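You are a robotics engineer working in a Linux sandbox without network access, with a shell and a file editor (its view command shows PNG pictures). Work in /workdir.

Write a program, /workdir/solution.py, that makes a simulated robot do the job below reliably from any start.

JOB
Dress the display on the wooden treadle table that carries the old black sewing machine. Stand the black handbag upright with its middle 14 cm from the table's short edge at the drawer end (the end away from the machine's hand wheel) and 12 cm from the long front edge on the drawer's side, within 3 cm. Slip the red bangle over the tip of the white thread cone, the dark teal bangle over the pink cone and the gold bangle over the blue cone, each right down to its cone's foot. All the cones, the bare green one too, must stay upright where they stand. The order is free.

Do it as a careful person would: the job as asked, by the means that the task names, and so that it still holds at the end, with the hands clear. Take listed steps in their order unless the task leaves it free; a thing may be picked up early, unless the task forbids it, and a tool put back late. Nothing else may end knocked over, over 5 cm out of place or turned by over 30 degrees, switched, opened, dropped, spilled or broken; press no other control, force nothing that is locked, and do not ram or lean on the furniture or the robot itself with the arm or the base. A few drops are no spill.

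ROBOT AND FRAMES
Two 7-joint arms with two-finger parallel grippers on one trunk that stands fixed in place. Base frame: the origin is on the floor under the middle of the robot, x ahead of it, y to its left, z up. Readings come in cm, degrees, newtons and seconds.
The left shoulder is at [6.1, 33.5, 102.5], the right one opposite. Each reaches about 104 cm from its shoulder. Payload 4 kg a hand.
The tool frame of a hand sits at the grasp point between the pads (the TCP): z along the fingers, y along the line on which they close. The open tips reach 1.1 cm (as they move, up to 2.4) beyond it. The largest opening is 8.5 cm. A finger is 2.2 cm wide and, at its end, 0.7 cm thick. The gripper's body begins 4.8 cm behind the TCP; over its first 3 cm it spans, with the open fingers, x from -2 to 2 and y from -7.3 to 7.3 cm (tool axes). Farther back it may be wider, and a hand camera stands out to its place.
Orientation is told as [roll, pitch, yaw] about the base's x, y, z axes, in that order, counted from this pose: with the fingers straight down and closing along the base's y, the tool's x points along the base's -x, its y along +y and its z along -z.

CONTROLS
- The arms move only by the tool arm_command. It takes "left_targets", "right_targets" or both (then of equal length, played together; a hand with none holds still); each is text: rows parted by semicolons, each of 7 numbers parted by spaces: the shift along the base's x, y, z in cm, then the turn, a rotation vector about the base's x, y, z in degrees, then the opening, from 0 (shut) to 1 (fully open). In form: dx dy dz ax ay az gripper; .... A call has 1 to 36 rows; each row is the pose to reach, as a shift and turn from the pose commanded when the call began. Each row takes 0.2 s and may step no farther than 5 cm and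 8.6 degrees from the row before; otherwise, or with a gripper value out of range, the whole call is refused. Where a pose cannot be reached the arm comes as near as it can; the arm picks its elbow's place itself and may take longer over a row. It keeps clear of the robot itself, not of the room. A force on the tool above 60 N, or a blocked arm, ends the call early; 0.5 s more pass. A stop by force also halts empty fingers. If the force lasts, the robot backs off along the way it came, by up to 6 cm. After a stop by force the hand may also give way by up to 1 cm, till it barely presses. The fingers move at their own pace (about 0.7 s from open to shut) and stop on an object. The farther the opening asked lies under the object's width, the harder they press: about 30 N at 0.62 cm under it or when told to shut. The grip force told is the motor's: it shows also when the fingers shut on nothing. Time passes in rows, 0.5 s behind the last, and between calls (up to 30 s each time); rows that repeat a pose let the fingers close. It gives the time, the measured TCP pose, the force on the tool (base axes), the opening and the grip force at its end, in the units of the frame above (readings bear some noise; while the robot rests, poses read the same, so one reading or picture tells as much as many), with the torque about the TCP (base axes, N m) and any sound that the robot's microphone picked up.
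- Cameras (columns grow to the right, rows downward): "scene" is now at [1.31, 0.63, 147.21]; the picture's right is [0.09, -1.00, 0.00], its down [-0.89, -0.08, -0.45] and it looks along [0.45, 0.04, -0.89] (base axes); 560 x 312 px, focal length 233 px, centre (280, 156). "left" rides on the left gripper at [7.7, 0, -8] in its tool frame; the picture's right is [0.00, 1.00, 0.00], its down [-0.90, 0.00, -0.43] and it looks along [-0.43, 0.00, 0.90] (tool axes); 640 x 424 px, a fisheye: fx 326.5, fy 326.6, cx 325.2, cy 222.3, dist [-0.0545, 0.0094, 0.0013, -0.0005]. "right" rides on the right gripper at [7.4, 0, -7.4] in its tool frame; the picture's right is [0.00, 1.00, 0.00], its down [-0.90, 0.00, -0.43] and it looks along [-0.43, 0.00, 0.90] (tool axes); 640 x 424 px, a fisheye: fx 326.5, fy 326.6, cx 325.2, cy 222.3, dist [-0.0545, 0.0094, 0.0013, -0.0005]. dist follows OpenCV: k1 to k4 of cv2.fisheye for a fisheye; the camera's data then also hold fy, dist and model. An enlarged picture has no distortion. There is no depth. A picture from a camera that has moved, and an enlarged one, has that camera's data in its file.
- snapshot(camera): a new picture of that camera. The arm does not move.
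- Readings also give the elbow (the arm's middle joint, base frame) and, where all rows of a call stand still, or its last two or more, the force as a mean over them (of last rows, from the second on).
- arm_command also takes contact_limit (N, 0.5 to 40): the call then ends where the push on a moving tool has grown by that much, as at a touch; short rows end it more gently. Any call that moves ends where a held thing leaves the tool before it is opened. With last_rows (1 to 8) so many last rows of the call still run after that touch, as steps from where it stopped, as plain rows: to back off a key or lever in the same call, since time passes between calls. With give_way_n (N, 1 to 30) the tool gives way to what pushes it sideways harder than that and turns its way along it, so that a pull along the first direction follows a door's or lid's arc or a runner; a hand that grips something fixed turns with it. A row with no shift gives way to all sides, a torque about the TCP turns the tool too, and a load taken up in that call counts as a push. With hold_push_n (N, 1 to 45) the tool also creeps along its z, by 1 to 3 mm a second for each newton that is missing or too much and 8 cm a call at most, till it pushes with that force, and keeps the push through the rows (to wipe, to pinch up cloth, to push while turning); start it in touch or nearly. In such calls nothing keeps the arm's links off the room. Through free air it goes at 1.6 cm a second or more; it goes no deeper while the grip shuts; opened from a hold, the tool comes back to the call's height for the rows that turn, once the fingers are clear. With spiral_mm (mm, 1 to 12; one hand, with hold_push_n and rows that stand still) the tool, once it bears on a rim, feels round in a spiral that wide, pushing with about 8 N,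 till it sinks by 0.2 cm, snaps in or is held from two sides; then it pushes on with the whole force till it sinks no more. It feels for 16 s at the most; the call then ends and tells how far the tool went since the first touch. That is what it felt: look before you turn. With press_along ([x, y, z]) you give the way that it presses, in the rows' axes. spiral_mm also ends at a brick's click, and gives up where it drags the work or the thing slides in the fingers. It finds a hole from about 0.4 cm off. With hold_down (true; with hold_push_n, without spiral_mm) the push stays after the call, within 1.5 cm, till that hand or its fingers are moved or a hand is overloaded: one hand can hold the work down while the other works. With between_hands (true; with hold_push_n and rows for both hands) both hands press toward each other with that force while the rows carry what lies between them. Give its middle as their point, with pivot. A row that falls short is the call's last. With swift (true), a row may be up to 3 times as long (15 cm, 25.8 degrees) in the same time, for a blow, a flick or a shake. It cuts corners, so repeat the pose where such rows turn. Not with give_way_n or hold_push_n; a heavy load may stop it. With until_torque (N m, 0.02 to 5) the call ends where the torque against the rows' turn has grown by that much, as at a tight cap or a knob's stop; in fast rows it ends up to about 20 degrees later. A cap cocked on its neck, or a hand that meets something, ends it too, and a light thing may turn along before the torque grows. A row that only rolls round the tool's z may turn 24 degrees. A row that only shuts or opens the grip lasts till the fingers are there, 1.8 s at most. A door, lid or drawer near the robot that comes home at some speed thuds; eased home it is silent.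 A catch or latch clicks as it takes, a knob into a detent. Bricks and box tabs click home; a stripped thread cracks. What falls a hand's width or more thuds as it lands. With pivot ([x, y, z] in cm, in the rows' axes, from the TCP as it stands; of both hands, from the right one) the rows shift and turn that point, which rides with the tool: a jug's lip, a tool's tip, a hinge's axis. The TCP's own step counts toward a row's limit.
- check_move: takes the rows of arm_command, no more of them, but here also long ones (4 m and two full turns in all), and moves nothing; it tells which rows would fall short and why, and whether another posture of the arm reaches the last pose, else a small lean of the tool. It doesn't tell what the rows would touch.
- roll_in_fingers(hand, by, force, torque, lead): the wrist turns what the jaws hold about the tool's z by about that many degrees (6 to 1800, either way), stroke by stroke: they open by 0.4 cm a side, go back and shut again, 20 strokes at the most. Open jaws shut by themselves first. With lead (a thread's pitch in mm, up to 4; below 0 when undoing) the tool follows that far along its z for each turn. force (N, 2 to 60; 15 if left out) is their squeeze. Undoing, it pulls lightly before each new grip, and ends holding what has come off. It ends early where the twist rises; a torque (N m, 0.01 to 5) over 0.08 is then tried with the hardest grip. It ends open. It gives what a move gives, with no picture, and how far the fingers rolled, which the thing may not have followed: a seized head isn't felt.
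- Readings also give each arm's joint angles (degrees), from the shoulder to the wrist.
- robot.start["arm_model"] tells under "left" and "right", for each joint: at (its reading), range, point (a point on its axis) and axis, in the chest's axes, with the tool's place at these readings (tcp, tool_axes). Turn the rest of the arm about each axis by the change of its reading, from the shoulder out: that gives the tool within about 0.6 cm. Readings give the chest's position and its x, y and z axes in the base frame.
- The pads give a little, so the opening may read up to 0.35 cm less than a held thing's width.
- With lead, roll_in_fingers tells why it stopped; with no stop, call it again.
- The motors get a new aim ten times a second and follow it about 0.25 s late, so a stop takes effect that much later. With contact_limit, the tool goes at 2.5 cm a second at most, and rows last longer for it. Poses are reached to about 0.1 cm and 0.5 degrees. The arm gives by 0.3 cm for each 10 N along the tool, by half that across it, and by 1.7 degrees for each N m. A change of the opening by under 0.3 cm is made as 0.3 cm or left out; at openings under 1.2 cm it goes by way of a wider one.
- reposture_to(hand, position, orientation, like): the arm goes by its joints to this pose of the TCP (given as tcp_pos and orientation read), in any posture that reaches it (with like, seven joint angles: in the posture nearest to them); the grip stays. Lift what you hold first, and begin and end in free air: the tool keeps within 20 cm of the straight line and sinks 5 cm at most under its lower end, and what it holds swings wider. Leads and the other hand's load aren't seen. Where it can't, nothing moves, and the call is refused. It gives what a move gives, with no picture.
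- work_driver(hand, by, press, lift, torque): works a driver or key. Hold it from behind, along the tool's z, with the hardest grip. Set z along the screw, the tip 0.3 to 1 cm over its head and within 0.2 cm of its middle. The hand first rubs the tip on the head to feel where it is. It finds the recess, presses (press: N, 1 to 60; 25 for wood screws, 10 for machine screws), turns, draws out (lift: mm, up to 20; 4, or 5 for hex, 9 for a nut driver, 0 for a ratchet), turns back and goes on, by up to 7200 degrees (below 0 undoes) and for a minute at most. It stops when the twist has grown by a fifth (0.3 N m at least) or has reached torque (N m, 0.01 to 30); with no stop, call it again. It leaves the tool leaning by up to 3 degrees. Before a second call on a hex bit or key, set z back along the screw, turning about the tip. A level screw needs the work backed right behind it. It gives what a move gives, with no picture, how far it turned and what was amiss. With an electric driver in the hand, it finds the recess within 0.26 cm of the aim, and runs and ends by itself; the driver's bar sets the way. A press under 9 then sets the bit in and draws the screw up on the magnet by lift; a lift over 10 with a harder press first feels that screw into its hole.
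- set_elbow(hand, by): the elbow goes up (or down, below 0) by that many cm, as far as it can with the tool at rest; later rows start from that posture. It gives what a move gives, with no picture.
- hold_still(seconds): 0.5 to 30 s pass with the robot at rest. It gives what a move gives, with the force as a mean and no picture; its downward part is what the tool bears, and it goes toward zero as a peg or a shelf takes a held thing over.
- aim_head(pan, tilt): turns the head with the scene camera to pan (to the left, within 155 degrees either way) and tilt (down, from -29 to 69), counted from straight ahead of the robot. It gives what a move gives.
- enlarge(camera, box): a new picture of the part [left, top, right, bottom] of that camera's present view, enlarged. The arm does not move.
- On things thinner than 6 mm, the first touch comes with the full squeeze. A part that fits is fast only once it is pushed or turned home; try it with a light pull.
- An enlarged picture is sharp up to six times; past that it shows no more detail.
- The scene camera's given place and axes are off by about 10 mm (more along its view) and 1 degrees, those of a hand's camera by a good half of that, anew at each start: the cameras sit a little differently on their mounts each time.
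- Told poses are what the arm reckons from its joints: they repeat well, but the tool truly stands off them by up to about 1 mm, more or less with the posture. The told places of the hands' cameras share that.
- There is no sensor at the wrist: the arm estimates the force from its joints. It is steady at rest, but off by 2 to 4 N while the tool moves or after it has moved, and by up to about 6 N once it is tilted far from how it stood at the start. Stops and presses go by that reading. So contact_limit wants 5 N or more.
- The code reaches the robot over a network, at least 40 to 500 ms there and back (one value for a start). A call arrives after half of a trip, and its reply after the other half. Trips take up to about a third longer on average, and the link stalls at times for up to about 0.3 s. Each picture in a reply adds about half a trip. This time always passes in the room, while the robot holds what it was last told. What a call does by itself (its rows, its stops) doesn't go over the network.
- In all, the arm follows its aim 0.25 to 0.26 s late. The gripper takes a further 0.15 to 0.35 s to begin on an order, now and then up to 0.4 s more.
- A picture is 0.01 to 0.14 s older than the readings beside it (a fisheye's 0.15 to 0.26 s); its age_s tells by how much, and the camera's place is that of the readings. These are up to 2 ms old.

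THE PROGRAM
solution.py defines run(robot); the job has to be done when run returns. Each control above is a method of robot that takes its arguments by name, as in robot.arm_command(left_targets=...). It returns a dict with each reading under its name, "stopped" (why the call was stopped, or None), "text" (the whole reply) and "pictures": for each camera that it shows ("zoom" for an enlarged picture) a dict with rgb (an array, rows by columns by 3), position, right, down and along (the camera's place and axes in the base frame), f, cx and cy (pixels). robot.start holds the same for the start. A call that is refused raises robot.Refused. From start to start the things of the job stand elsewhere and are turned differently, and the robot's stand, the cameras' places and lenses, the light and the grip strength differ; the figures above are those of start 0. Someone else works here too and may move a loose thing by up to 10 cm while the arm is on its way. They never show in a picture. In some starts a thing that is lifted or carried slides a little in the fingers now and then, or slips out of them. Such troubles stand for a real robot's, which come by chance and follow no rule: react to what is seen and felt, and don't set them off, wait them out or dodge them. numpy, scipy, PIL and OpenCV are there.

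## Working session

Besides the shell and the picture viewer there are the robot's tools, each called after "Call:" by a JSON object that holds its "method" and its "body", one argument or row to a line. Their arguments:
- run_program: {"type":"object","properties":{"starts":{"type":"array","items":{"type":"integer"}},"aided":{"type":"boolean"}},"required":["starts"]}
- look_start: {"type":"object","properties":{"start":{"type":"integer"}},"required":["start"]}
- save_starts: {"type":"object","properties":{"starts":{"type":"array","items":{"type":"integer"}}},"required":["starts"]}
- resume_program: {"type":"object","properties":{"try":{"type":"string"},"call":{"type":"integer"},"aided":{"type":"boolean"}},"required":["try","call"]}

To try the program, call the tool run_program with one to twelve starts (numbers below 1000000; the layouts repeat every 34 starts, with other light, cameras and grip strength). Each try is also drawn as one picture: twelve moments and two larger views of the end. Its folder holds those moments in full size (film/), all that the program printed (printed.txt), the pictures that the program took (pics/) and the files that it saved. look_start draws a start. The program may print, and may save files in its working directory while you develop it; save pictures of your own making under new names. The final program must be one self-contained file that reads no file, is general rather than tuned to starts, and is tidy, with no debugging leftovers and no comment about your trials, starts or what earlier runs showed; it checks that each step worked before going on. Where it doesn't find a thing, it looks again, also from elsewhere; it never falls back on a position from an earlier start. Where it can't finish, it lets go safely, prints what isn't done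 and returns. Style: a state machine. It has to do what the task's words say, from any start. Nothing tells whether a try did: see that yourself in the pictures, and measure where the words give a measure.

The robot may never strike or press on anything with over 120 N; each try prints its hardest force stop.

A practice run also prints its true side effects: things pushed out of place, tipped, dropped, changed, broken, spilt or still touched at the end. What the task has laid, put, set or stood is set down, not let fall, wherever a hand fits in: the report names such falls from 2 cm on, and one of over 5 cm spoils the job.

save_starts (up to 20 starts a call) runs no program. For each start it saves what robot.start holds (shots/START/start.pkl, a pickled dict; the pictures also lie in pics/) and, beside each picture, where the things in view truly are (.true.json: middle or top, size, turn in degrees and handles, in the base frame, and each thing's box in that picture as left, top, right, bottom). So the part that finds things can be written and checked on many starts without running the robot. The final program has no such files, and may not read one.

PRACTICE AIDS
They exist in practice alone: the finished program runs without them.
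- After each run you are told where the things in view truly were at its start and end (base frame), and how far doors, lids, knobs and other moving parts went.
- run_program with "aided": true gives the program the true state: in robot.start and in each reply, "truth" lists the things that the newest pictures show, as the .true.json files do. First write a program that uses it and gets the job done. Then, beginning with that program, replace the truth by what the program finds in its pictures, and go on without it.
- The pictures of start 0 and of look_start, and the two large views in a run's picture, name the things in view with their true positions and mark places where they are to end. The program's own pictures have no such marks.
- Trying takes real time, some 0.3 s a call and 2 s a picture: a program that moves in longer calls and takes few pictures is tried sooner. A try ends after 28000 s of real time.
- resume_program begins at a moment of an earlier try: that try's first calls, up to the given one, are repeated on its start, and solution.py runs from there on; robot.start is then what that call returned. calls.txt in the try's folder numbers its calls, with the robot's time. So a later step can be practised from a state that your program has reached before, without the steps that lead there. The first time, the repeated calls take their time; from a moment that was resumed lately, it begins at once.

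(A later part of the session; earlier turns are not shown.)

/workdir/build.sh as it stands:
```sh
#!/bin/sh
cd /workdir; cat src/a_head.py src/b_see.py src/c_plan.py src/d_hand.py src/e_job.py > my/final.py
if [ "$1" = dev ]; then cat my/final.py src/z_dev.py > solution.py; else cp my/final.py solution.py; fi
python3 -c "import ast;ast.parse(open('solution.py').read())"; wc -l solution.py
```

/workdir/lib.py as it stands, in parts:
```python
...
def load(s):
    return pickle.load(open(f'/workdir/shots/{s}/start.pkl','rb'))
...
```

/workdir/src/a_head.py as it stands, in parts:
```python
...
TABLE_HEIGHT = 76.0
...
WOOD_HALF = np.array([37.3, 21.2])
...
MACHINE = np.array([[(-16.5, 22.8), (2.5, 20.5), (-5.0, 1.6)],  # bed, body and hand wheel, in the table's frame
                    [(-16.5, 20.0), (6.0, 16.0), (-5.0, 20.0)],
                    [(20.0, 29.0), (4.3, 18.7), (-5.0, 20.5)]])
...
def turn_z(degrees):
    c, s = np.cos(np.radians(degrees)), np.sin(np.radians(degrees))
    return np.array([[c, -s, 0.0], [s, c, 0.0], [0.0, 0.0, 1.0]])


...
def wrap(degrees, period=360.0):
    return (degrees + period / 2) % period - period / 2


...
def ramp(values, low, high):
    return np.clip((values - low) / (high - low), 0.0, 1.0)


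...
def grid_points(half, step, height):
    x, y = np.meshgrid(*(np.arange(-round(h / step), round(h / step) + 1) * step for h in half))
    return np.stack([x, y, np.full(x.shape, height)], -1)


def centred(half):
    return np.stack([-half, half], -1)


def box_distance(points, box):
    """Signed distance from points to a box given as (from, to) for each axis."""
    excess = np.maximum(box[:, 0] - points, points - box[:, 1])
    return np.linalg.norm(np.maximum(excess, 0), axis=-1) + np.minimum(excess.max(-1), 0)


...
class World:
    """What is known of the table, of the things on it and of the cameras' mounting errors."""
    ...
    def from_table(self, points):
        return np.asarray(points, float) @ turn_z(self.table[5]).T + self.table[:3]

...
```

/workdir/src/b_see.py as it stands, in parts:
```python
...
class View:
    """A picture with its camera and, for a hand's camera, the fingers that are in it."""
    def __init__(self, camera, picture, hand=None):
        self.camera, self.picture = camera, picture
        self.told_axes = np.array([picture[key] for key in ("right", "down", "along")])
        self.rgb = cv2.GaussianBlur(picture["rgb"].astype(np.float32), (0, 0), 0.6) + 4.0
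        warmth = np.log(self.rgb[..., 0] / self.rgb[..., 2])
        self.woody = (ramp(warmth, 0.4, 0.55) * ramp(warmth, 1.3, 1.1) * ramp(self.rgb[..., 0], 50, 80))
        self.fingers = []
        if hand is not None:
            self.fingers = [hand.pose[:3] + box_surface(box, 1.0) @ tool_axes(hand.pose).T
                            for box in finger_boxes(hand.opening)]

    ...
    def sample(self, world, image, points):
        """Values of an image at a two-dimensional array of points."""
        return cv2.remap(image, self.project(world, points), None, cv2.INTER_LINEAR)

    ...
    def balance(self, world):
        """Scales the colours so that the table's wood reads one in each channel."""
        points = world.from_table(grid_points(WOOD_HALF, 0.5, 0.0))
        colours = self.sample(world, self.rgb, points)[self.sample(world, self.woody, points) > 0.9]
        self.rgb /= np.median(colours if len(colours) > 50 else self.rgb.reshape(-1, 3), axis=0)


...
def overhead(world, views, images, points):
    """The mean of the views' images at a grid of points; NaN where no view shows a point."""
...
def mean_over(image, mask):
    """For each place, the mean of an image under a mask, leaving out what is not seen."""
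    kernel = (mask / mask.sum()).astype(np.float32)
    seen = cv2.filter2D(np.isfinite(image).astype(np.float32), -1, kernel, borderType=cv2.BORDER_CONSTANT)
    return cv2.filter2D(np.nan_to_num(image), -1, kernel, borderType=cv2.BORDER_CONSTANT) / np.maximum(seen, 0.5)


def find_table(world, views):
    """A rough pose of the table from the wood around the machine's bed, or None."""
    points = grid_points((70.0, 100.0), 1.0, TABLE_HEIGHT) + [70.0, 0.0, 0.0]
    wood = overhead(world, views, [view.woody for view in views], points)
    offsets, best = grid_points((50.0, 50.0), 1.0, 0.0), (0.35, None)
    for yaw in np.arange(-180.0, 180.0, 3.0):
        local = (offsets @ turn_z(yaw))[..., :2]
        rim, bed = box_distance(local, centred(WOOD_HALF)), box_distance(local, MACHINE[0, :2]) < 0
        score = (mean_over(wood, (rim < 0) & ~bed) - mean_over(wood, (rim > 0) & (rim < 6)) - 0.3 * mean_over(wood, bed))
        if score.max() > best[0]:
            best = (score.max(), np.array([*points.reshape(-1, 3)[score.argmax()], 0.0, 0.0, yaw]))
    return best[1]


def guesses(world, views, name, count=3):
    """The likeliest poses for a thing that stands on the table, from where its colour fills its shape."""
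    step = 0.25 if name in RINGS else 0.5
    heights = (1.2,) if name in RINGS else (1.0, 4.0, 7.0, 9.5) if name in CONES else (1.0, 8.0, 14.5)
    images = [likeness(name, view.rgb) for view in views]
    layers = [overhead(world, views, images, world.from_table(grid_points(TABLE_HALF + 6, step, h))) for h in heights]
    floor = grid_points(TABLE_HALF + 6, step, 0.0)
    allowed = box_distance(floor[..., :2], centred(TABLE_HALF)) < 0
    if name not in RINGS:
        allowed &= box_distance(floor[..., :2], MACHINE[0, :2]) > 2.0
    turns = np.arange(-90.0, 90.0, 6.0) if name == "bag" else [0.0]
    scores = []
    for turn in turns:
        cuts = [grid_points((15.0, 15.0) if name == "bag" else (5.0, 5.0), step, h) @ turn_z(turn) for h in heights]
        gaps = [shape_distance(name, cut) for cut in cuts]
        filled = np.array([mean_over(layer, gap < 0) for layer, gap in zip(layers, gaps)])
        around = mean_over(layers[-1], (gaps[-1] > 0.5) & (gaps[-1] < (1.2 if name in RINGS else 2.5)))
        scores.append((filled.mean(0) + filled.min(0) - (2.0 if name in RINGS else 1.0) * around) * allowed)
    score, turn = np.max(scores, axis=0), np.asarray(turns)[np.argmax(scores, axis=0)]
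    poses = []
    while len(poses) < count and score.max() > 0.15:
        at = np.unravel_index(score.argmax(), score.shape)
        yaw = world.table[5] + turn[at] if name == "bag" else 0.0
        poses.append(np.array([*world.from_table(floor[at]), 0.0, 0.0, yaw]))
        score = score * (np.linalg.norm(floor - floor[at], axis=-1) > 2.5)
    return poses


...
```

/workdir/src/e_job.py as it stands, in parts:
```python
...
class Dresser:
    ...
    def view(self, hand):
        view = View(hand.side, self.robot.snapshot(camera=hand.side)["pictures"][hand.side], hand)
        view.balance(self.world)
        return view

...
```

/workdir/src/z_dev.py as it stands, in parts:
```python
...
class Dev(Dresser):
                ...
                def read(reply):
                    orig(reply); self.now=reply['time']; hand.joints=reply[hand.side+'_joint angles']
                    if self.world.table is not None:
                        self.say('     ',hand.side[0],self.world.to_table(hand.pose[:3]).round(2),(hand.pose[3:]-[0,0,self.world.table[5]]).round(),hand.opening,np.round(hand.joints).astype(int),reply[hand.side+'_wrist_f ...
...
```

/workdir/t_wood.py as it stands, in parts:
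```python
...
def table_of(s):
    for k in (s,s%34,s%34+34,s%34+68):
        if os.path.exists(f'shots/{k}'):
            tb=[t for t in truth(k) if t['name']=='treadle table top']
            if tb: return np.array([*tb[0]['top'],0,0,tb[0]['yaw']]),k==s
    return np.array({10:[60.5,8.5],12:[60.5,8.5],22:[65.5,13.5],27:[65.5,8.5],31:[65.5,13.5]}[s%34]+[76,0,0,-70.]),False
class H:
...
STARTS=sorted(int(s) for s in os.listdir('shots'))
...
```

```bash
cd /workdir && python3 - <<'E'
import re
p='src/b_see.py'; s=open(p).read()
old=s[s.index('def find_table('):s.index('def guesses(')]
new='''def wood_against_floor(rgb):
    """For a wide view, which is mostly grey floor: one half where it shows wood, minus one half elsewhere."""
    floor = np.median(rgb[rgb[..., 1] > np.percentile(rgb[..., 1], 60)], axis=0)
    return woodiness(rgb / floor * [200.0, 185.0, 170.0]) - 0.5


def find_table(world, views):
    """A rough pose of the table within the arms' reach, from the wood around the machine's bed; or None."""
    points = grid_points((80.0, 110.0), 1.0, TABLE_HEIGHT) + [70.0, 0.0, 0.0]
    wood = overhead(world, views, [wood_against_floor(view.rgb) for view in views], points)
    in_reach = np.hypot(points[..., 0], points[..., 1]) < 95.0
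    offsets, best_score, best_pose = grid_points((50.0, 50.0), 1.0, 0.0), 0.45, None
    for yaw in np.arange(-180.0, 180.0, 3.0):
        local = (offsets @ turn_z(yaw))[..., :2]
        rim, bed = box_distance(local, centred(WOOD_HALF)), box_distance(local, MACHINE[0, :2]) < 0
        score = in_reach * (mean_over(wood, (rim < 0) & ~bed) - 0.3 * mean_over(wood, bed)
                            - mean_over(wood, (rim > 0) & (rim < 6)))
        if score.max() > best_score:
            best_score, best_pose = score.max(), np.array([*points.reshape(-1, 3)[score.argmax()], 0.0, 0.0, yaw])
    return best_pose


'''
s=s.replace(old,new)
s=s.replace('''        warmth = np.log(self.rgb[..., 0] / self.rgb[..., 2])
        self.woody = (ramp(warmth, 0.4, 0.55) * ramp(warmth, 1.3, 1.1) * ramp(self.rgb[..., 0], 50, 80))
''','')
s=s.replace('''        points = world.from_table(grid_points(WOOD_HALF, 0.5, 0.0))
        colours = self.sample(world, self.rgb, points)[self.sample(world, self.woody, points) > 0.9]
        self.rgb /= np.median(colours if len(colours) > 50 else self.rgb.reshape(-1, 3), axis=0)
''','''        colours = self.sample(world, self.rgb, world.from_table(grid_points(WOOD_HALF, 0.5, 0.0))) + 1e-3
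        wood = colours[woodiness(colours) > 0.9]
        self.rgb /= np.median(wood if len(wood) > 50 else self.rgb.reshape(-1, 3), axis=0)


def woodiness(colours):
    """How much colours, as a camera gives them, look like the table's wood."""
    warmth = np.log(colours[..., 0] / colours[..., 2])
    return (ramp(warmth, 0.4, 0.55) * ramp(warmth, 1.3, 1.1) * ramp(colours[..., 0], 50, 80)).astype(np.float32)
''')
open(p,'w').write(s)
E
./build.sh dev
cat > t_tab.py <<'E'
from t_wood import *
import sys,time
np.set_printoptions(precision=2,suppress=True,linewidth=200)
def scores(world,views):
    points = grid_points((80.0, 110.0), 1.0, TABLE_HEIGHT) + [70.0, 0.0, 0.0]
    wood = overhead(world, views, [wood_against_floor(view.rgb) for view in views], points)
    in_reach = np.hypot(points[..., 0], points[..., 1]) < 95.0
    offsets=grid_points((50.0, 50.0), 1.0, 0.0); out=[]
    for yaw in np.arange(-180.0, 180.0, 3.0):
        local = (offsets @ turn_z(yaw))[..., :2]
        rim, bed = box_distance(local, centred(WOOD_HALF)), box_distance(local, MACHINE[0, :2]) < 0
        score = in_reach * (mean_over(wood, (rim < 0) & ~bed) - 0.3 * mean_over(wood, bed) - mean_over(wood, (rim > 0) & (rim < 6)))
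        out.append((score.max(),*points.reshape(-1, 3)[score.argmax()][:2],yaw))
    return np.array(out)
rows=[]
for s in STARTS[int(sys.argv[1])::2]:
    d=load(s); T,_=table_of(s)
    V=[View(c,d['pictures'][c],None if c=='scene' else H(d,c)) for c in ('left','right','scene')]
    o=scores(World(),V); b=o[o[:,0].argmax()]; other=o[np.abs(wrap(o[:,3]-b[3]))>40,0].max()
    o2=scores(World(),V[2:]); b2=o2[o2[:,0].argmax()]; other2=o2[np.abs(wrap(o2[:,3]-b2[3]))>40,0].max()
    rows.append([s,b[0],b[0]-other,*np.abs(b[1:]-T[[0,1,5]]),b2[0],b2[0]-other2,*np.abs(b2[1:]-T[[0,1,5]])])
a=np.array(rows); print(np.percentile(a[:,1:],[0,5,50,95,100],axis=0)); print('argmin',a[a[:,1:].argmin(0),0],'argmax',a[a[:,1:].argmax(0),0])
E
(OMP_NUM_THREADS=1 python3 t_tab.py 0 & OMP_NUM_THREADS=1 python3 t_tab.py 1; wait)
```

```text
1092 solution.py
[[0.66 0.12 0.5  0.5  1.   0.63 0.04 0.5  0.5  1.  ]
 [0.68 0.13 0.5  0.5  1.   0.69 0.09 0.5  0.5  1.  ]
 [0.71 0.18 0.5  0.5  1.   0.76 0.22 1.5  1.5  2.  ]
 [0.73 0.24 1.5  0.5  2.   0.8  0.27 3.2  2.5  2.  ]
 [0.74 0.25 2.5  1.5  2.   0.83 0.32 3.5  3.5  2.  ]]
argmin [44. 51.  0.  0.  4. 93. 68.  0.  4.  0.] argmax [  4.  22.  61.  28.   0. 101. 101.  12.  44.   2.]
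[[0.67 0.13 0.5  0.5  1.   0.69 0.08 0.5  0.5  1.  ]
 [0.69 0.14 0.5  0.5  1.   0.73 0.12 0.5  0.5  1.  ]
 [0.71 0.18 0.5  0.5  1.   0.76 0.21 0.5  0.5  2.  ]
 [0.74 0.24 1.5  1.2  2.   0.79 0.27 1.5  2.5  2.  ]
 [0.75 0.25 1.5  1.5  2.   0.82 0.31 2.5  2.5  2.  ]]
argmin [ 1. 25.  1.  1.  5. 45. 11.  1.  1.  7.] argmax [41. 33.  5. 62.  1. 33. 33. 25. 23.  1.]
```

```bash
cd /workdir && cat t_false.py t_view.py tr.py; ls runs/009_start23 runs/009_start23/pics | head -30
```

```text
from t_cal import *
rng=np.random.default_rng(1)
for d in sys.argv[1:]:
    L=json.load(open(d+'/log.json')); F=sorted(f for f in glob.glob(d+'/pics/*.png') if '/000_' not in f)
    for k,(f,e) in enumerate(zip(F,L)):
        if len(e['things'])<8: continue
        w=World(); w.table=np.array(e['table']); w.errors={a:np.array(b) for a,b in e['errors'].items()}
        nxt=L[min(k+1,len(L)-1)]
        w.things={a:np.array(b) for a,b in e['things'].items()}
        if e['held']: continue
        v=View(e['cam'],pic(f[:-4]),FH(e['pose'],e['opening'])); v.balance(w); out=[]
        for n in THINGS:
            keep=w.things.pop(n); q,p=locate(w,[v],n); w.things[n]=keep
            sight=agreement(w,[v],n)[1]
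            if p is not None and apart(p,keep)>1.5 and q>.4: out.append(f'{n} FALSE {q:.2f} at {w.to_table(p[:3]).round(1)} (own sight {sight:.1f})')
            elif sight>.5 and (p is None or apart(p,keep)>1.5 or q<FAIR): out.append(f'{n} miss s{sight:.1f} q{q:.2f}')
        print(d[-7:],k,e['cam'],e['task'],*out,sep=' | ',flush=True)
from t_see import *
import pickle
ims=[]
for spec in sys.argv[1:]:
    s,tag,n,k=spec.split(':'); d=f'runs/008_start{s}'
    V=runviews(d); w=World(); e0=V[3][1]; w.table=np.array([*e0['table'][:3],0,0,e0['table'][3]],float)
    w.errors=pickle.load(open(f'my/err{s}.pkl','rb'))
    v,e=[(v,e) for v,e in V if e['tag']==tag and e['cam']!='scene'][int(k)]; v.balance(w)
    for m in THINGS: p=np.array(e['things'][m]); p[3]=0; w.things[m]=p
    im=draw(w,v,[n],.5,3); im=(255*(im/255)**.6).astype('u1')
    lk=cv2.resize((255*likeness(n,v.rgb)).astype('u1'),None,fx=3,fy=3)[...,None].repeat(3,2)
    c=(v.project(w,w.things[n][:3]+(8 if n=='bag' else 1)*UP)*3).astype(int)
    x0=int(np.clip(c[0]-330,0,im.shape[1]-660)); y0=int(np.clip(c[1]-330,0,im.shape[0]-660))
    ims.append(np.vstack([im[y0:y0+660,x0:x0+660],lk[y0:y0+660,x0:x0+660]]))
o=Image.fromarray(np.hstack(ims)); o.resize((1900,int(1900*o.height/o.width)),Image.LANCZOS).save('my/a.png')
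import sys,re
# compact trace: only changed estimates
last={}
for l in open(sys.argv[1]+'/trace.txt'):
    l=l.rstrip()
    if ' bag' in l and 'white' in l and '==' not in l:
        items=re.findall(r'(\w+)(:MISSING|\[[^\]]*\](?: e\S+)?(?: TILT\S+)?)',l)
        out=[]
        for n,v in items:
            key=v.split(']')[0].replace('-0. ',' 0. ')
            if last.get(n)!=key or 'TILT' in v or re.search(r' e(0\.[5-9]|[1-9])',v): out.append(n+re.sub(r' +',' ',v))
            last[n]=key
        print('        ->',' '.join(out))
    else:
        l=re.sub(r' +',' ',l); l=re.sub(r'stopped in row (\d+) \(\w+ hand\): (.{32}).*?(\[|$)',r'STOP\1 \2',l)
        if len(sys.argv)>2 and re.match(r' ?[\d.]+ [lr] \[',l) and 'STOP' not in l and 'row' not in l: continue
        print(l[:230])
runs/009_start23:
calls.txt
film
film.png
log.json
pics
printed.txt
solution.py
trace.txt

runs/009_start23/pics:
000_left.json
000_left.png
000_right.json
000_right.png
000_scene.json
000_scene.png
003_left.json
003_left.png
005_left.json
005_left.png
008_right.json
008_right.png
011_right.json
011_right.png
015_left.json
015_left.png
018_left.json
018_left.png
032_left.json
```

Call:
{"method": "run_program", "body": {
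  "starts": [37,41,85,32,43,47,93,8],
  "aided": true
}}

```text
start 37: the program ran to its end; ended at 178 s after 91 calls; force stops 0; side effects: none; picture: runs/015_start37/film.png
truly, at the start (base frame, cm): quilted handbag middle [51.2, 15.2, 83.7], turned -68.0 degrees; treadle table top top [65.5, 13.5, 76.0], turned -70.0 degrees; bangle middle [53.5, -4.2, 76.9], turned -90.0 degrees; thread cone middle [64.1, 1.8, 81.7], turned -90.0 degrees; bangle middle [56.7, -13.1, 76.9], turned -90.0 degrees; thread cone middle [66.9, -8.9, 81.7], turned -90.0 degrees; bangle middle [60.9, -22.9, 76.9], turned 98.0 degrees; thread cone middle [71.6, -18.9, 81.7], turned -90.0 degrees; thread cone middle [61.1, 36.2, 81.7], turned 109.0 degrees
truly, at the end (base frame, cm): quilted handbag middle [47.7, 32.3, 83.7], turned -68.0 degrees; treadle table top top [65.5, 13.5, 76.0], turned -70.0 degrees; bangle middle [64.0, 1.7, 79.1], turned -100.0 degrees; thread cone middle [64.0, 1.7, 81.7], turned -90.0 degrees; bangle middle [66.9, -9.0, 79.2], turned -145.0 degrees; thread cone middle [66.9, -9.0, 81.7], turned -90.0 degrees; bangle middle [71.7, -19.0, 79.1], turned 107.0 degrees; thread cone middle [71.7, -19.0, 81.7], turned -90.0 degrees; thread cone middle [61.1, 36.2, 81.7], turned 109.0 degrees; old sewing machine hand wheel middle [83.9, -3.4, 89.2], turned to -0.0 degrees (shut 0.0, open 360.0)
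truly, parts that move: treadle table drawer slides from 0 (shut) to 225 (open) mm: 0 at the start, 0 to 0 on the way, 0 at the end; old sewing machine hand wheel turns from 0 (shut) to 360 (open) degrees: -0 at the start, -0 to -0 on the way, -0 at the end; treadle table flywheel turns from 0 (shut) to 360 (open) degrees: -0 at the start, -0 to -0 on the way, -0 at the end
The display is dressed.
time 177.8 attempts [1, 1, 1, 1] cpu 15

start 41: the program ran to its end; ended at 163 s after 92 calls; force stops 0; side effects: none; picture: runs/015_start41/film.png
truly, at the start (base frame, cm): quilted handbag middle [46.5, 17.1, 83.7], turned -68.0 degrees; treadle table top top [60.5, 13.5, 76.0], turned -70.0 degrees; bangle middle [52.9, 0.1, 76.9], turned -88.0 degrees; thread cone middle [60.0, 10.6, 81.7], turned 147.0 degrees; bangle middle [53.3, -10.8, 76.9], turned -111.0 degrees; thread cone middle [64.1, -8.9, 81.7], turned -90.0 degrees; bangle middle [56.1, -23.6, 76.9], turned -172.0 degrees; thread cone middle [69.9, -17.8, 81.7], turned 70.0 degrees; thread cone middle [39.3, 41.0, 81.7], turned -113.0 degrees
truly, at the end (base frame, cm): quilted handbag middle [43.0, 32.5, 83.7], turned -158.0 degrees; treadle table top top [60.5, 13.5, 76.0], turned -70.0 degrees; bangle middle [60.0, 10.7, 79.1], turned -67.0 degrees; thread cone middle [60.0, 10.7, 81.7], turned 147.0 degrees; bangle middle [64.1, -8.9, 79.2], turned -110.0 degrees; thread cone middle [64.1, -8.9, 81.7], turned -90.0 degrees; bangle middle [69.9, -17.8, 79.1], turned -157.0 degrees; thread cone middle [69.9, -17.8, 81.7], turned 70.0 degrees; thread cone middle [39.3, 41.0, 81.7], turned -113.0 degrees; old sewing machine hand wheel middle [78.9, -3.4, 89.2],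 turned to -0.0 degrees (shut 0.0, open 360.0)
truly, parts that move: treadle table drawer slides from 0 (shut) to 225 (open) mm: 0 at the start, 0 to 0 on the way, 0 at the end; old sewing machine hand wheel turns from 0 (shut) to 360 (open) degrees: -0 at the start, -0 to -0 on the way, -0 at the end; treadle table flywheel turns from 0 (shut) to 360 (open) degrees: -0 at the start, -0 to -0 on the way, -0 at the end
The display is dressed.
time 163.1 attempts [1, 1, 1, 1] cpu 15

start 85: the program ran to its end; ended at 188 s after 103 calls; force stops 0; side effects: none; picture: runs/015_start85/film.png
truly, at the start (base frame, cm): quilted handbag middle [40.5, 10.2, 83.7], turned -68.0 degrees; treadle table top top [55.5, 8.5, 76.0], turned -70.0 degrees; bangle middle [42.8, -9.2, 76.9], turned -90.0 degrees; thread cone middle [54.2, 0.8, 81.7], turned -122.0 degrees; bangle middle [46.0, -18.1, 76.9], turned -90.0 degrees; thread cone middle [59.2, -15.2, 81.7], turned 17.0 degrees; bangle middle [49.9, -27.2, 76.9], turned 179.0 degrees; thread cone middle [60.9, -23.9, 81.7], turned -90.0 degrees; thread cone middle [49.6, 29.8, 81.7], turned -12.0 degrees; old sewing machine hand wheel middle [73.9, -8.4, 89.2], turned to -0.0 degrees (shut 0.0, open 360.0)
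truly, at the end (base frame, cm): quilted handbag middle [38.1, 26.7, 83.7], turned -68.0 degrees; treadle table top top [55.5, 8.5, 76.0], turned -70.0 degrees; bangle middle [54.2, 0.8, 79.1], turned -65.0 degrees; thread cone middle [54.2, 0.8, 81.7], turned -122.0 degrees; bangle middle [59.2, -15.3, 79.1], turned -85.0 degrees; thread cone middle [59.2, -15.3, 81.7], turned 18.0 degrees; bangle middle [60.9, -23.9, 79.0], turned -165.0 degrees; thread cone middle [60.9, -23.9, 81.7], turned -90.0 degrees; thread cone middle [49.6, 29.8, 81.7], turned -12.0 degrees; old sewing machine hand wheel middle [73.9, -8.4, 89.2], turned to -0.0 degrees (shut 0.0, open 360.0)
truly, parts that move: old sewing machine hand wheel turns from 0 (shut) to 360 (open) degrees: -0 at the start, -0 to -0 on the way, -0 at the end; treadle table drawer slides from 0 (shut) to 225 (open) mm: 0 at the start, 0 to 0 on the way, 0 at the end; treadle table flywheel turns from 0 (shut) to 360 (open) degrees: -0 at the start, -0 to -0 on the way, -0 at the end
teal, lift ring: it slipped out of the fingers
The display is dressed.
time 187.7 attempts [1, 1, 2, 1] cpu 15

start 32: the program ran to its end; ended at 177 s after 91 calls; force stops 0; side effects: none; picture: runs/015_start32/film.png
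truly, at the start (base frame, cm): quilted handbag middle [40.6, 10.2, 83.7], turned -68.0 degrees; treadle table top top [55.5, 8.5, 76.0], turned -70.0 degrees; bangle middle [42.8, -9.2, 76.9], turned -90.0 degrees; thread cone middle [53.4, -3.2, 81.7], turned -90.0 degrees; bangle middle [46.1, -18.1, 76.9], turned -90.0 degrees; thread cone middle [55.8, -15.0, 81.7], turned 158.0 degrees; bangle middle [49.3, -27.0, 76.9], turned -90.0 degrees; thread cone middle [60.3, -25.5, 81.7], turned -117.0 degrees; thread cone middle [50.5, 31.0, 81.7], turned -97.0 degrees; old sewing machine hand wheel middle [73.9, -8.4, 89.2], turned to -0.0 degrees (shut 0.0, open 360.0)
truly, at the end (base frame, cm): quilted handbag middle [37.7, 27.7, 83.7], turned -68.0 degrees; treadle table top top [55.5, 8.5, 76.0], turned -70.0 degrees; bangle middle [53.4, -3.2, 79.1], turned -70.0 degrees; thread cone middle [53.4, -3.2, 81.7], turned -90.0 degrees; bangle middle [55.8, -15.0, 79.1], turned -35.0 degrees; thread cone middle [55.9, -15.0, 81.7], turned 158.0 degrees; bangle middle [60.4, -25.6, 79.2], turned -110.0 degrees; thread cone middle [60.4, -25.6, 81.7], turned -116.0 degrees; thread cone middle [50.5, 31.0, 81.7], turned -97.0 degrees; old sewing machine hand wheel middle [73.9, -8.4, 89.2], turned to -0.0 degrees (shut 0.0, open 360.0)
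truly, parts that move: old sewing machine hand wheel turns from 0 (shut) to 360 (open) degrees: -0 at the start, -0 to -0 on the way, -0 at the end; treadle table drawer slides from 0 (shut) to 225 (open) mm: 0 at the start, 0 to 0 on the way, 0 at the end; treadle table flywheel turns from 0 (shut) to 360 (open) degrees: -0 at the start, -0 to -0 on the way, -0 at the end
The display is dressed.
time 176.6 attempts [1, 1, 1, 1] cpu 15

start 43: the program ran to its end; ended at 168 s after 91 calls; force stops 0; side effects: none; picture: runs/015_start43/film.png
truly, at the start (base frame, cm): quilted handbag middle [46.1, 6.5, 83.7], turned -68.0 degrees; treadle table top top [60.5, 3.5, 76.0], turned -70.0 degrees; bangle middle [49.9, -12.8, 76.9], turned -90.0 degrees; thread cone middle [61.2, -9.7, 81.7], turned 27.0 degrees; bangle middle [53.2, -21.7, 76.9], turned -90.0 degrees; thread cone middle [64.1, -20.0, 81.7], turned 178.0 degrees; bangle middle [54.8, -30.6, 76.9], turned -93.0 degrees; thread cone middle [65.8, -29.1, 81.7], turned 130.0 degrees; thread cone middle [58.0, 33.3, 81.7], turned 173.0 degrees
truly, at the end (base frame, cm): quilted handbag middle [43.0, 22.6, 83.7], turned -68.0 degrees; treadle table top top [60.5, 3.5, 76.0], turned -70.0 degrees; bangle middle [61.2, -9.7, 79.1], turned -80.0 degrees; thread cone middle [61.2, -9.7, 81.7], turned 27.0 degrees; bangle middle [64.2, -20.0, 79.1], turned -155.0 degrees; thread cone middle [64.2, -20.0, 81.7], turned 177.0 degrees; bangle middle [65.8, -29.2, 79.1], turned -68.0 degrees; thread cone middle [65.8, -29.2, 81.7], turned 130.0 degrees; thread cone middle [58.0, 33.3, 81.7], turned 173.0 degrees; old sewing machine hand wheel middle [78.9, -13.4, 89.2], turned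 to -0.0 degrees (shut 0.0, open 360.0)
truly, parts that move: treadle table drawer slides from 0 (shut) to 225 (open) mm: 0 at the start, 0 to 0 on the way, 0 at the end; old sewing machine hand wheel turns from 0 (shut) to 360 (open) degrees: -0 at the start, -0 to -0 on the way, -0 at the end; treadle table flywheel turns from 0 (shut) to 360 (open) degrees: -0 at the start, -0 to -0 on the way, -0 at the end
The display is dressed.
time 167.9 attempts [1, 1, 1, 1] cpu 16

start 47: the program ran to its end; ended at 170 s after 99 calls; force stops 0; side effects: none; picture: runs/015_start47/film.png
truly, at the start (base frame, cm): quilted handbag middle [46.0, 11.1, 83.7], turned -68.0 degrees; treadle table top top [60.5, 8.5, 76.0], turned -70.0 degrees; bangle middle [49.9, -10.8, 76.9], turned -90.0 degrees; thread cone middle [61.2, -4.4, 81.7], turned -58.0 degrees; bangle middle [53.2, -19.7, 76.9], turned -90.0 degrees; thread cone middle [65.1, -13.5, 81.7], turned 5.0 degrees; bangle middle [56.4, -28.6, 76.9], turned -90.0 degrees; thread cone middle [68.7, -24.1, 81.7], turned -128.0 degrees; thread cone middle [35.5, 34.3, 81.7], turned 10.0 degrees
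truly, at the end (base frame, cm): quilted handbag middle [42.7, 27.6, 83.7], turned -108.0 degrees; treadle table top top [60.5, 8.5, 76.0], turned -70.0 degrees; bangle middle [61.2, -4.4, 79.1], turned -105.0 degrees; thread cone middle [61.2, -4.4, 81.7], turned -58.0 degrees; bangle middle [65.1, -13.5, 79.0], turned -25.0 degrees; thread cone middle [65.1, -13.5, 81.7], turned 5.0 degrees; bangle middle [68.7, -24.1, 79.2], turned -91.0 degrees; thread cone middle [68.7, -24.1, 81.7], turned -127.0 degrees; thread cone middle [35.5, 34.3, 81.7], turned 10.0 degrees; old sewing machine hand wheel middle [78.9, -8.4, 89.2], turned to -0.0 degrees (shut 0.0, open 360.0)
truly, parts that move: treadle table drawer slides from 0 (shut) to 225 (open) mm: 0 at the start, 0 to 0 on the way, 0 at the end; old sewing machine hand wheel turns from 0 (shut) to 360 (open) degrees: -0 at the start, -0 to -0 on the way, -0 at the end; treadle table flywheel turns from 0 (shut) to 360 (open) degrees: -0 at the start, -0 to -0 on the way, -0 at the end
The display is dressed.
time 170.2 attempts [1, 1, 2, 1] cpu 16

start 93: the program ran to its end; ended at 186 s after 93 calls; force stops 0; side effects: none; picture: runs/015_start93/film.png
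truly, at the start (base frame, cm): quilted handbag middle [41.5, 5.2, 83.7], turned -68.0 degrees; treadle table top top [55.5, 3.5, 76.0], turned -70.0 degrees; bangle middle [44.3, -12.6, 76.9], turned -89.0 degrees; thread cone middle [55.1, -5.8, 81.7], turned 37.0 degrees; bangle middle [47.0, -23.1, 76.9], turned -90.0 degrees; thread cone middle [59.4, -17.7, 81.7], turned 124.0 degrees; bangle middle [50.3, -32.0, 76.9], turned -90.0 degrees; thread cone middle [63.1, -28.7, 81.7], turned -104.0 degrees; thread cone middle [41.6, 29.7, 81.7], turned 37.0 degrees; old sewing machine hand wheel middle [73.9, -13.4, 89.2], turned to -0.0 degrees (shut 0.0, open 360.0)
truly, at the end (base frame, cm): quilted handbag middle [37.0, 22.2, 83.7], turned -33.0 degrees; treadle table top top [55.5, 3.5, 76.0], turned -70.0 degrees; bangle middle [55.1, -6.0, 79.2], turned -59.0 degrees; thread cone middle [55.1, -6.0, 81.7], turned 37.0 degrees; bangle middle [59.4, -17.8, 79.2], turned -35.0 degrees; thread cone middle [59.4, -17.8, 81.7], turned 124.0 degrees; bangle middle [63.2, -28.8, 79.2], turned -110.0 degrees; thread cone middle [63.2, -28.8, 81.7], turned -104.0 degrees; thread cone middle [41.6, 29.7, 81.7], turned 37.0 degrees; old sewing machine hand wheel middle [73.9, -13.4, 89.2], turned to -0.0 degrees (shut 0.0, open 360.0)
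truly, parts that move: old sewing machine hand wheel turns from 0 (shut) to 360 (open) degrees: -0 at the start, -0 to -0 on the way, -0 at the end; treadle table drawer slides from 0 (shut) to 225 (open) mm: 0 at the start, 0 to 0 on the way, 0 at the end; treadle table flywheel turns from 0 (shut) to 360 (open) degrees: -0 at the start, -0 to -0 on the way, -0 at the end
The display is dressed.
time 185.5 attempts [1, 1, 1, 1] cpu 16

start 8: the program ran to its end; ended at 194 s after 97 calls; force stops 0; side effects: none; picture: runs/015_start8/film.png
truly, at the start (base frame, cm): quilted handbag middle [45.2, 11.4, 83.7], turned -68.0 degrees; treadle table top top [60.5, 8.5, 76.0], turned -70.0 degrees; bangle middle [51.8, -9.2, 76.9], turned -90.0 degrees; thread cone middle [63.8, -3.4, 81.7], turned -167.0 degrees; bangle middle [55.1, -18.1, 76.9], turned -90.0 degrees; thread cone middle [67.1, -13.2, 81.7], turned -98.0 degrees; bangle middle [55.5, -29.0, 76.9], turned 10.0 degrees; thread cone middle [70.0, -23.9, 81.7], turned -90.0 degrees; thread cone middle [53.1, 33.4, 81.7], turned -179.0 degrees; old sewing machine hand wheel middle [78.9, -8.4, 89.2], turned to -0.0 degrees (shut 0.0, open 360.0)
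truly, at the end (base frame, cm): quilted handbag middle [42.6, 27.7, 83.7], turned -68.0 degrees; treadle table top top [60.5, 8.5, 76.0], turned -70.0 degrees; bangle middle [63.8, -3.4, 79.2], turned -100.0 degrees; thread cone middle [63.8, -3.4, 81.7], turned -167.0 degrees; bangle middle [67.1, -13.1, 79.1], turned -129.0 degrees; thread cone middle [67.1, -13.2, 81.7], turned -98.0 degrees; bangle middle [70.1, -23.9, 79.2], turned 7.0 degrees; thread cone middle [70.1, -24.0, 81.7], turned -90.0 degrees; thread cone middle [53.1, 33.4, 81.7], turned -179.0 degrees; old sewing machine hand wheel middle [78.9, -8.4, 89.2], turned to -0.0 degrees (shut 0.0, open 360.0)
truly, parts that move: old sewing machine hand wheel turns from 0 (shut) to 360 (open) degrees: -0 at the start, -0 to -0 on the way, -0 at the end; treadle table drawer slides from 0 (shut) to 225 (open) mm: 0 at the start, 0 to 0 on the way, 0 at the end; treadle table flywheel turns from 0 (shut) to 360 (open) degrees: -0 at the start, -0 to -0 on the way, -0 at the end
The display is dressed.
time 194.2 attempts [1, 1, 1, 2] cpu 16
```

```bash
cd /workdir && python3 tr.py runs/015_start47 x | grep -v picture | head -50; echo; python3 tr.py runs/015_start8 x | grep -v picture | grep -B8 -A10 CHANGED; echo;  python3 tr.py runs/015_start85 x | grep -v picture | head -42
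```

```text
 0.0 == survey None
        -> bag[ -7.5 -12.6 0. ] e0.16/0.1 white[12.4 -3.6 -0. ] e0.10/0.1 pink[22.3 -3. -0. ] e0.09/0.1 blue[33.5 -3.2 -0. ] e0.04/0.0 green[-32.9 -14.5 -0. ] e0.22/0.0 red[ 14.5 -16.4 -0. ] e0.13/-0.0 teal[ 24. -16.3 -0. ] e0.11/-0.0 gold[ 33.5 -16.4 -0. ] e0.13/-0.0
 22.2 errors {'left': array([ 0.54, -0.53, 0.05, -0.14, 0.01, -0.68]), 'right': array([-0.07, -0.49, -0.1 , -0.58, 0.24, 0.2 ]), 'scene': array([0., 0., 0., 0., 0., 0.])} table [ 60.29 8.49 76. 0. 0. -70.11]
 22.2 == choose None
 35.0 == reach_bag bag
        -> bag[ -7.3 -12.6 0. ] e0.04/0.1
        -> 
 44.0 == carry_bag bag
 54.8 == lower_load bag
 57.0 l [-23.96 -10.08 13.67] [ -0. -0. 141.] 7.01 [-13 22 -28 113 15 48 85] [2.2, -0.9, -3.6] STOP8 the force on the tool changed by
 57.0 == let_go bag
 59.1 == withdraw bag
        -> bag[-24. -10.1 0. ] e0.10/0.1
 61.7 == choose bag
 64.2 == reach_ring teal
        -> teal[ 24.1 -16.4 -0. ] e0.14/-0.0
        -> gold[ 29.8 -11.2 -0. ] e0.63/0.0
 70.7 CHANGED
 70.7 == withdraw teal
        -> gold[ 29.8 -11.2 -0. ] e0.63/0.0
 73.5 == choose teal
 73.5 == reach_ring teal
        -> teal[ 24. -16.4 -0. ] e0.16/-0.0 gold[ 29.8 -11.2 -0. ] e0.63/0.0
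        -> teal[ 24.1 -16.4 -0. ] e0.15/-0.0 gold[ 29.8 -11.2 -0. ] e0.63/0.0
 80.2 == lift_ring teal
        -> teal[ 24.2 -16.4 13.6] e0.12/-0.0 gold[ 29.8 -11.2 -0. ] e0.63/0.0
 85.5 == carry_ring teal
        -> teal[22.2 -3. 13.6] e0.09/0.0 gold[ 29.8 -11.2 -0. ] e0.63/0.0
 89.0 == thread_ring teal
 98.3 r [22.37 -3.54 4.25] [ 0. 48. -80.] 6.88 [ 38 53 39 118 44 -50 -46] [-0.6, 0.2, 1.7] STOP8 the force on the tool changed by
        -> teal[22.3 -3.1 2.1] e0.11/-0.0 gold[ 29.8 -11.2 -0. ] e0.63/0.0
 98.3 == let_go teal
 100.7 == withdraw teal
        -> teal[22.2 -3.1 2.1] e0.16/0.1 gold[ 29.8 -11.2 -0. ] e0.63/0.0
 103.1 == choose teal
 103.1 == reach_ring red
        -> gold[ 29.8 -11.2 -0. ] e0.63/0.0
        -> red[ 14.6 -16.4 -0. ] e0.09/-0.0 gold[ 29.8 -11.2 -0. ] e0.63/0.0
 110.3 == lift_ring red
        -> red[ 14.5 -16.4 13.5] e0.10/-0.1 gold[ 29.8 -11.2 -0. ] e0.63/0.0
 115.6 == carry_ring red
        -> red[12.4 -3.5 13.6] e0.10/-0.0 gold[ 29.8 -11.2 -0. ] e0.63/0.0
 118.8 == thread_ring red
 127.5 r [12.1 -4.02 4.37] [ 0. 48. -120.] 6.94 [ 77 61 51 106 9 1 -74] [-0.8, 1.5, 0.6] STOP9 the force on the tool changed by
        -> red[12.4 -3.5 2.2] e0.06/-0.0 gold[ 29.8 -11.2 -0. ] e0.63/0.0
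 127.5 == let_go red
 129.9 == withdraw red
        -> red[12.4 -3.6 2.1] e0.11/-0.0 gold[ 29.8 -11.2 -0. ] e0.63/0.0
 132.3 == choose red
 132.3 == reach_ring gold

        -> red[ 13.9 -14.1 -0. ] e0.08/-0.0
 116.0 == lift_ring red
        -> red[ 13.8 -14. 13.4] e0.06/-0.1
 121.9 == carry_ring red
        -> red[12.5 -0.7 13.7] e0.04/-0.1
 125.8 == thread_ring red
 136.9 r [12.4 -1.28 4.41] [ -0. 48. -100.] 7.0 [ 68 59 50 111 -152 23 107] [1.7, -1.2, 2.5] STOP9 the force on the tool changed by
        -> pink[21.9 -1.3 -0. ] e0.99/0.1 red[12.5 -0.8 2.1] e0.13/-0.2
 136.9 CHANGED
 136.9 == let_go red
 139.8 == withdraw red
        -> pink[21.9 -1.3 -0. ] e0.99/0.1 red[12.4 -0.7 2.1] e0.09/-0.2
 142.4 == choose red
 142.4 == reach_ring gold
        -> pink[22.8 -0.9 -0. ] e0.12/0.1 gold[ 33.7 -17.2 -0.5] e0.10/-0.5
 146.4 CHANGED
 146.4 == withdraw gold
        -> 
 148.6 == choose gold
 148.6 == reach_ring gold
        -> 
        -> gold[ 33.8 -17.2 -0.5] e0.09/-0.5
 157.0 == lift_ring gold
        -> gold[ 33.7 -17.1 13.6] e0.01/-0.1
 162.7 == carry_ring gold
        -> gold[34. -1.8 13.6] e0.04/-0.1

 0.0 == survey None
        -> bag[ -6.8 -13.3 0. ] e0.10/0.1 white[ 6.8 -3.7 0. ] e0.11/0.1 pink[23.6 -4.5 0. ] e0.13/0.1 blue[32.4 -5.8 -0. ] e0.11/0.0 green[-22.1 1.9 0. ] e0.08/0.1 red[ 12.3 -17.8 -0. ] e0.13/-0.0 teal[ 21.8 -17.9 -0. ] e0.14/-0.0 gold[ 31.7 -17.3 -0. ] e0.14/-0.0
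 23.1 errors {'left': array([-0.44, -0.13, 0.32, -0.06, -0.15, -0.46]), 'right': array([0.23, 0.16, 1. , 0.4 , 0.02, 0.28]), 'scene': array([0., 0., 0., 0., 0., 0.])} table [ 55.27 8.44 76. 0. -0. -70.14]
 23.1 == choose None
 36.4 == reach_bag bag
        -> bag[ -6.8 -13.4 0. ] e0.13/0.1
        -> 
 45.6 == carry_bag bag
 56.7 == lower_load bag
 57.7 l [-23.97 -9.94 15.24] [ -0. -0. 182.] 6.99 [-27 18 -45 119 17 49 40] [1.6, -3.2, -4.4] STOP2 the force on the tool changed by
 57.7 == let_go bag
 59.9 == withdraw bag
        -> bag[-23.1 -10. 0. ] e0.15/0.1
 62.3 CHANGED
 62.3 == choose bag
 65.4 == reach_ring teal
        -> teal[ 21.9 -17.9 -0. ] e0.21/-0.0
        -> teal[ 21.8 -17.9 -0. ] e0.13/-0.0
 75.8 == lift_ring teal
 80.3 r [ 21.41 -18.11 10.42] [ 0. 48. -150.] 2.64 [ 32 41 -31 120 77 71 -158] [-0.6, 1.4, 1.1] STOP7 the held thing left the tool; th
 80.3 !! Trouble('it slipped out of the fingers')
 80.3 == let_go teal
 82.9 == withdraw teal
        -> teal[ 22.2 -19.5 0. ] e0.20/-0.0
 84.7 CHANGED
 84.7 == choose teal
 84.7 == reach_ring teal
        -> teal[ 22.2 -19.6 -0. ] e0.21/-0.0
        -> 
 91.4 == lift_ring teal
        -> teal[ 22.2 -19.6 13.4] e0.08/-0.2
 96.8 == carry_ring teal
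        -> teal[23.6 -4.4 13.6] e0.10/-0.1
 100.5 == thread_ring teal
 109.2 r [23.26 -4.69 4.36] [ 0. 48. -135.] 6.92 [ 24 52 -26 110 100 62 -149] [-1.3, 0.3, 1.6] STOP8 the force on the tool changed by
        -> teal[23.6 -4.4 2.1] e0.09/-0.1
 109.2 == let_go teal
 111.6 == withdraw teal
        -> teal[23.7 -4.5 2.2] e0.17/-0.0
 114.0 == choose teal
 114.0 == reach_ring gold
        -> 
```

```bash
cd /workdir && cat t_cal.py; grep -n "def draw" -A22 t_see.py; python3 tr.py runs/015_start8 x | head -12; python3 tr.py runs/015_start8 x | grep -B3 -A1 "e0.99"; python3 tr.py runs/015_start47 x | grep -B3 -m1 "e0.63"
```

```text
import sys,glob,json,time,copy
from lib import pic,Image
exec(open('my/final.py').read())
np.set_printoptions(precision=2,suppress=True,linewidth=190)
class FH:
    def __init__(s,pose,opening=8.5): s.pose=np.array(pose); s.opening=opening
def tpose(t): return np.array([*t['centre'][:2],t['centre'][2]-t['size'][2]/2,0,0,t['yaw']])
def dataset(d):
    L=json.load(open(d+'/log.json')); S=json.load(open(d+'/start.json')); F=sorted(f for f in glob.glob(d+'/pics/*.png') if '/000_' not in f)
    V=[View(c,pic(d+'/pics/000_'+c),FH(S[c])) for c in('left','right')]+[View(e['cam'],pic(f[:-4]),FH(e['pose'],e['opening'])) for f,e in zip(F,L)]
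    T={}
    for t in S['truth']+sum((e['truth'] for e in L),[]): T[t['name'],tuple(t.get('centre',t.get('top')))]=t
    T=list(T.values()); w=World(); tb=[t for t in T if t['name']=='treadle table top'][0]; w.table=np.array([*tb['top'],0,0,tb['yaw']],float)
    lx=lambda p:w.to_table(p[:3])[0]
    for n,p in zip(RINGS,sorted([tpose(t) for t in T if t['name']=='bangle'],key=lx)): w.things[n]=p*[1,1,1,0,0,0]
    for n,p in zip(('green','white','pink','blue'),sorted([tpose(t) for t in T if t['name']=='thread cone'],key=lx)): w.things[n]=p*[1,1,1,0,0,0]
    w.things['bag']=tpose([t for t in T if t['name']=='quilted handbag'][0])
    for p in w.things.values(): p[2]=76
    for v in V: v.balance(w)
    return w,V
if __name__=='__main__':
  # 0 left start,1 right start,2-4 left (LP2,LP0,LP1),5-12 right RP
  sets={'now':[0,1,3,4,5,9],'a':[0,1,3,4,6,8,11],'b':[0,1,3,4,5,7,9,10],'c':[0,1,3,4,6,7,9,11],'d':[0,1,3,4,7,8,10],'all':list(range(13))}
  D=[dataset(d) for d in sorted(glob.glob('runs/010_*'))]
  for zs in (.3,.0):
   for k,ix in sets.items():
    out=[]
    for T,V in D:
        w=copy.deepcopy(T); S=[V[i] for i in ix]
        fr={"table":[3,3,zs,0,0,3],"left":[.8]*6,"right":[.8]*6,**{n:standing(n) for n in THINGS}}
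        fit(w,S,fr,(2,1.2,.8,.5,.3,.3))
        e=max(apart(w.things[n],T.things[n]) for n in THINGS[1:] if n!='green')
        single=0
        for i in (7,8,10):
            for n in RINGS:
                keep=w.things[n]; q,s,p=try_pose(w,[V[i]],n,keep,standing(n),(.8,.4)); w.things[n]=keep
                if s>.7: single=max(single,apart(p,T.things[n]))
        out.append([e,single,abs(w.table[2]-76),apart(w.things['bag'],T.things['bag']),apart(w.table,T.table)])
    out=np.array(out); print(zs,k,'things',out[:,0],'single',out[:,1],'z',out[:,2].max().round(2),'bag',out[:,3].max().round(2),'tab',out[:,4].max().round(2),flush=True)
17:def draw(w,v,names,reach=.4,S=2):
18-    im=cv2.resize(v.picture['rgb'],None,fx=S,fy=S,interpolation=cv2.INTER_CUBIC)
19-    for n in names:
20-        P,N,s,px,sh=edges(w,v,n,reach)
21-        if not len(P): continue
22-        a=(v.project(w,P)+.5)*S; b=(v.project(w,P+N*np.nan_to_num(s)[:,None])+.5)*S
23-        for p,q,k,x in zip(a,b,s,px):
24-            cv2.circle(im,tuple(p.astype(int)),1,(255,0,255) if np.isnan(k) else (0,255,0) if abs(k)<.1+1.2*x else (255,255,0),-1)
25-            if np.isfinite(k): cv2.line(im,tuple(p.astype(int)),tuple(q.astype(int)),(0,255,255),1)
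26-    return im
27-CAM=[.8,.8,.8,.8,.8,.8]
28-def survey(d):
29-    V=runviews(d); w=World(); t0=time.time(); e0=V[3][1]
30-    w.table=find_table(w,[v for v,e in V[:3]]); T=np.array([*e0['table'][:3],0,0,e0['table'][3]])
31-    print(d,'rough',w.table-T,round(time.time()-t0,1))
32-    for v,e in V: v.balance(w)
33-    S=[v for v,e in V if e['tag'] in('start','survey') and e['cam']!='scene']
34-    fit(w,S,dict(table=[3,3,.3,0,0,3],left=CAM,right=CAM),(4,2.5,1.5,.8))
35-    print('  table',w.table-T,w.errors['left'],w.errors['right'],round(time.time()-t0,1))
36-    for n in THINGS:
37-        G=guesses(w,S,n); res=[]
38-        for g in G:
39-            w.things[n]=g.copy(); fit(w,S,{n:[2,2,0,0,0,10 if n=='bag' else 0]},(1,.5)); res.append((*agreement(w,S,n),w.things[n].copy()))
 0.0 == survey None
 5.1 picture 0
 9.7 picture 1
 13.1 picture 2
 16.6 picture 3
 20.6 picture 4
 25.3 picture 5
        -> bag[ -7.8 -13.2 -0. ] e0.15/0.1 white[12.5 -0.8 -0. ] e0.01/0.0 pink[22.9 -1.1 -0. ] e0.08/0.1 blue[34. -1.9 -0. ] e0.09/0.0 green[-26. 1.9 -0. ] e0.42/0.1 red[ 13.8 -14.1 -0. ] e0.08/-0.0 teal[ 23.3 -14. -0. ] e0.10/-0.0 gold[ 33.8 -17.3 -0.5] e0.11/-0.5
 25.3 errors {'left': array([-0.03, -0.33, -0.94, 0.5 , -0.29, 0.31]), 'right': array([-0.36, 0.66, -0.43, 0.03, 0.14, -0. ]), 'scene': array([0., 0., 0., 0., 0., 0.])} table [ 60.3 8.62 76. 0. 0. -70.22]
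 25.3 == choose None
 39.3 == reach_bag bag
 42.8 picture 6
 125.8 == thread_ring red
 136.9 r [12.4 -1.28 4.41] [ -0. 48. -100.] 7.0 [ 68 59 50 111 -152 23 107] [1.7, -1.2, 2.5] STOP9 the force on the tool changed by
 136.9 picture 19
        -> pink[21.9 -1.3 -0. ] e0.99/0.1 red[12.5 -0.8 2.1] e0.13/-0.2
 136.9 CHANGED
 136.9 == let_go red
 139.8 == withdraw red
 142.4 picture 20
        -> pink[21.9 -1.3 -0. ] e0.99/0.1 red[12.4 -0.7 2.1] e0.09/-0.2
 142.4 == choose red
 68.3 picture 9
        -> teal[ 24.1 -16.4 -0. ] e0.14/-0.0
 70.7 picture 10
        -> gold[ 29.8 -11.2 -0. ] e0.63/0.0
```

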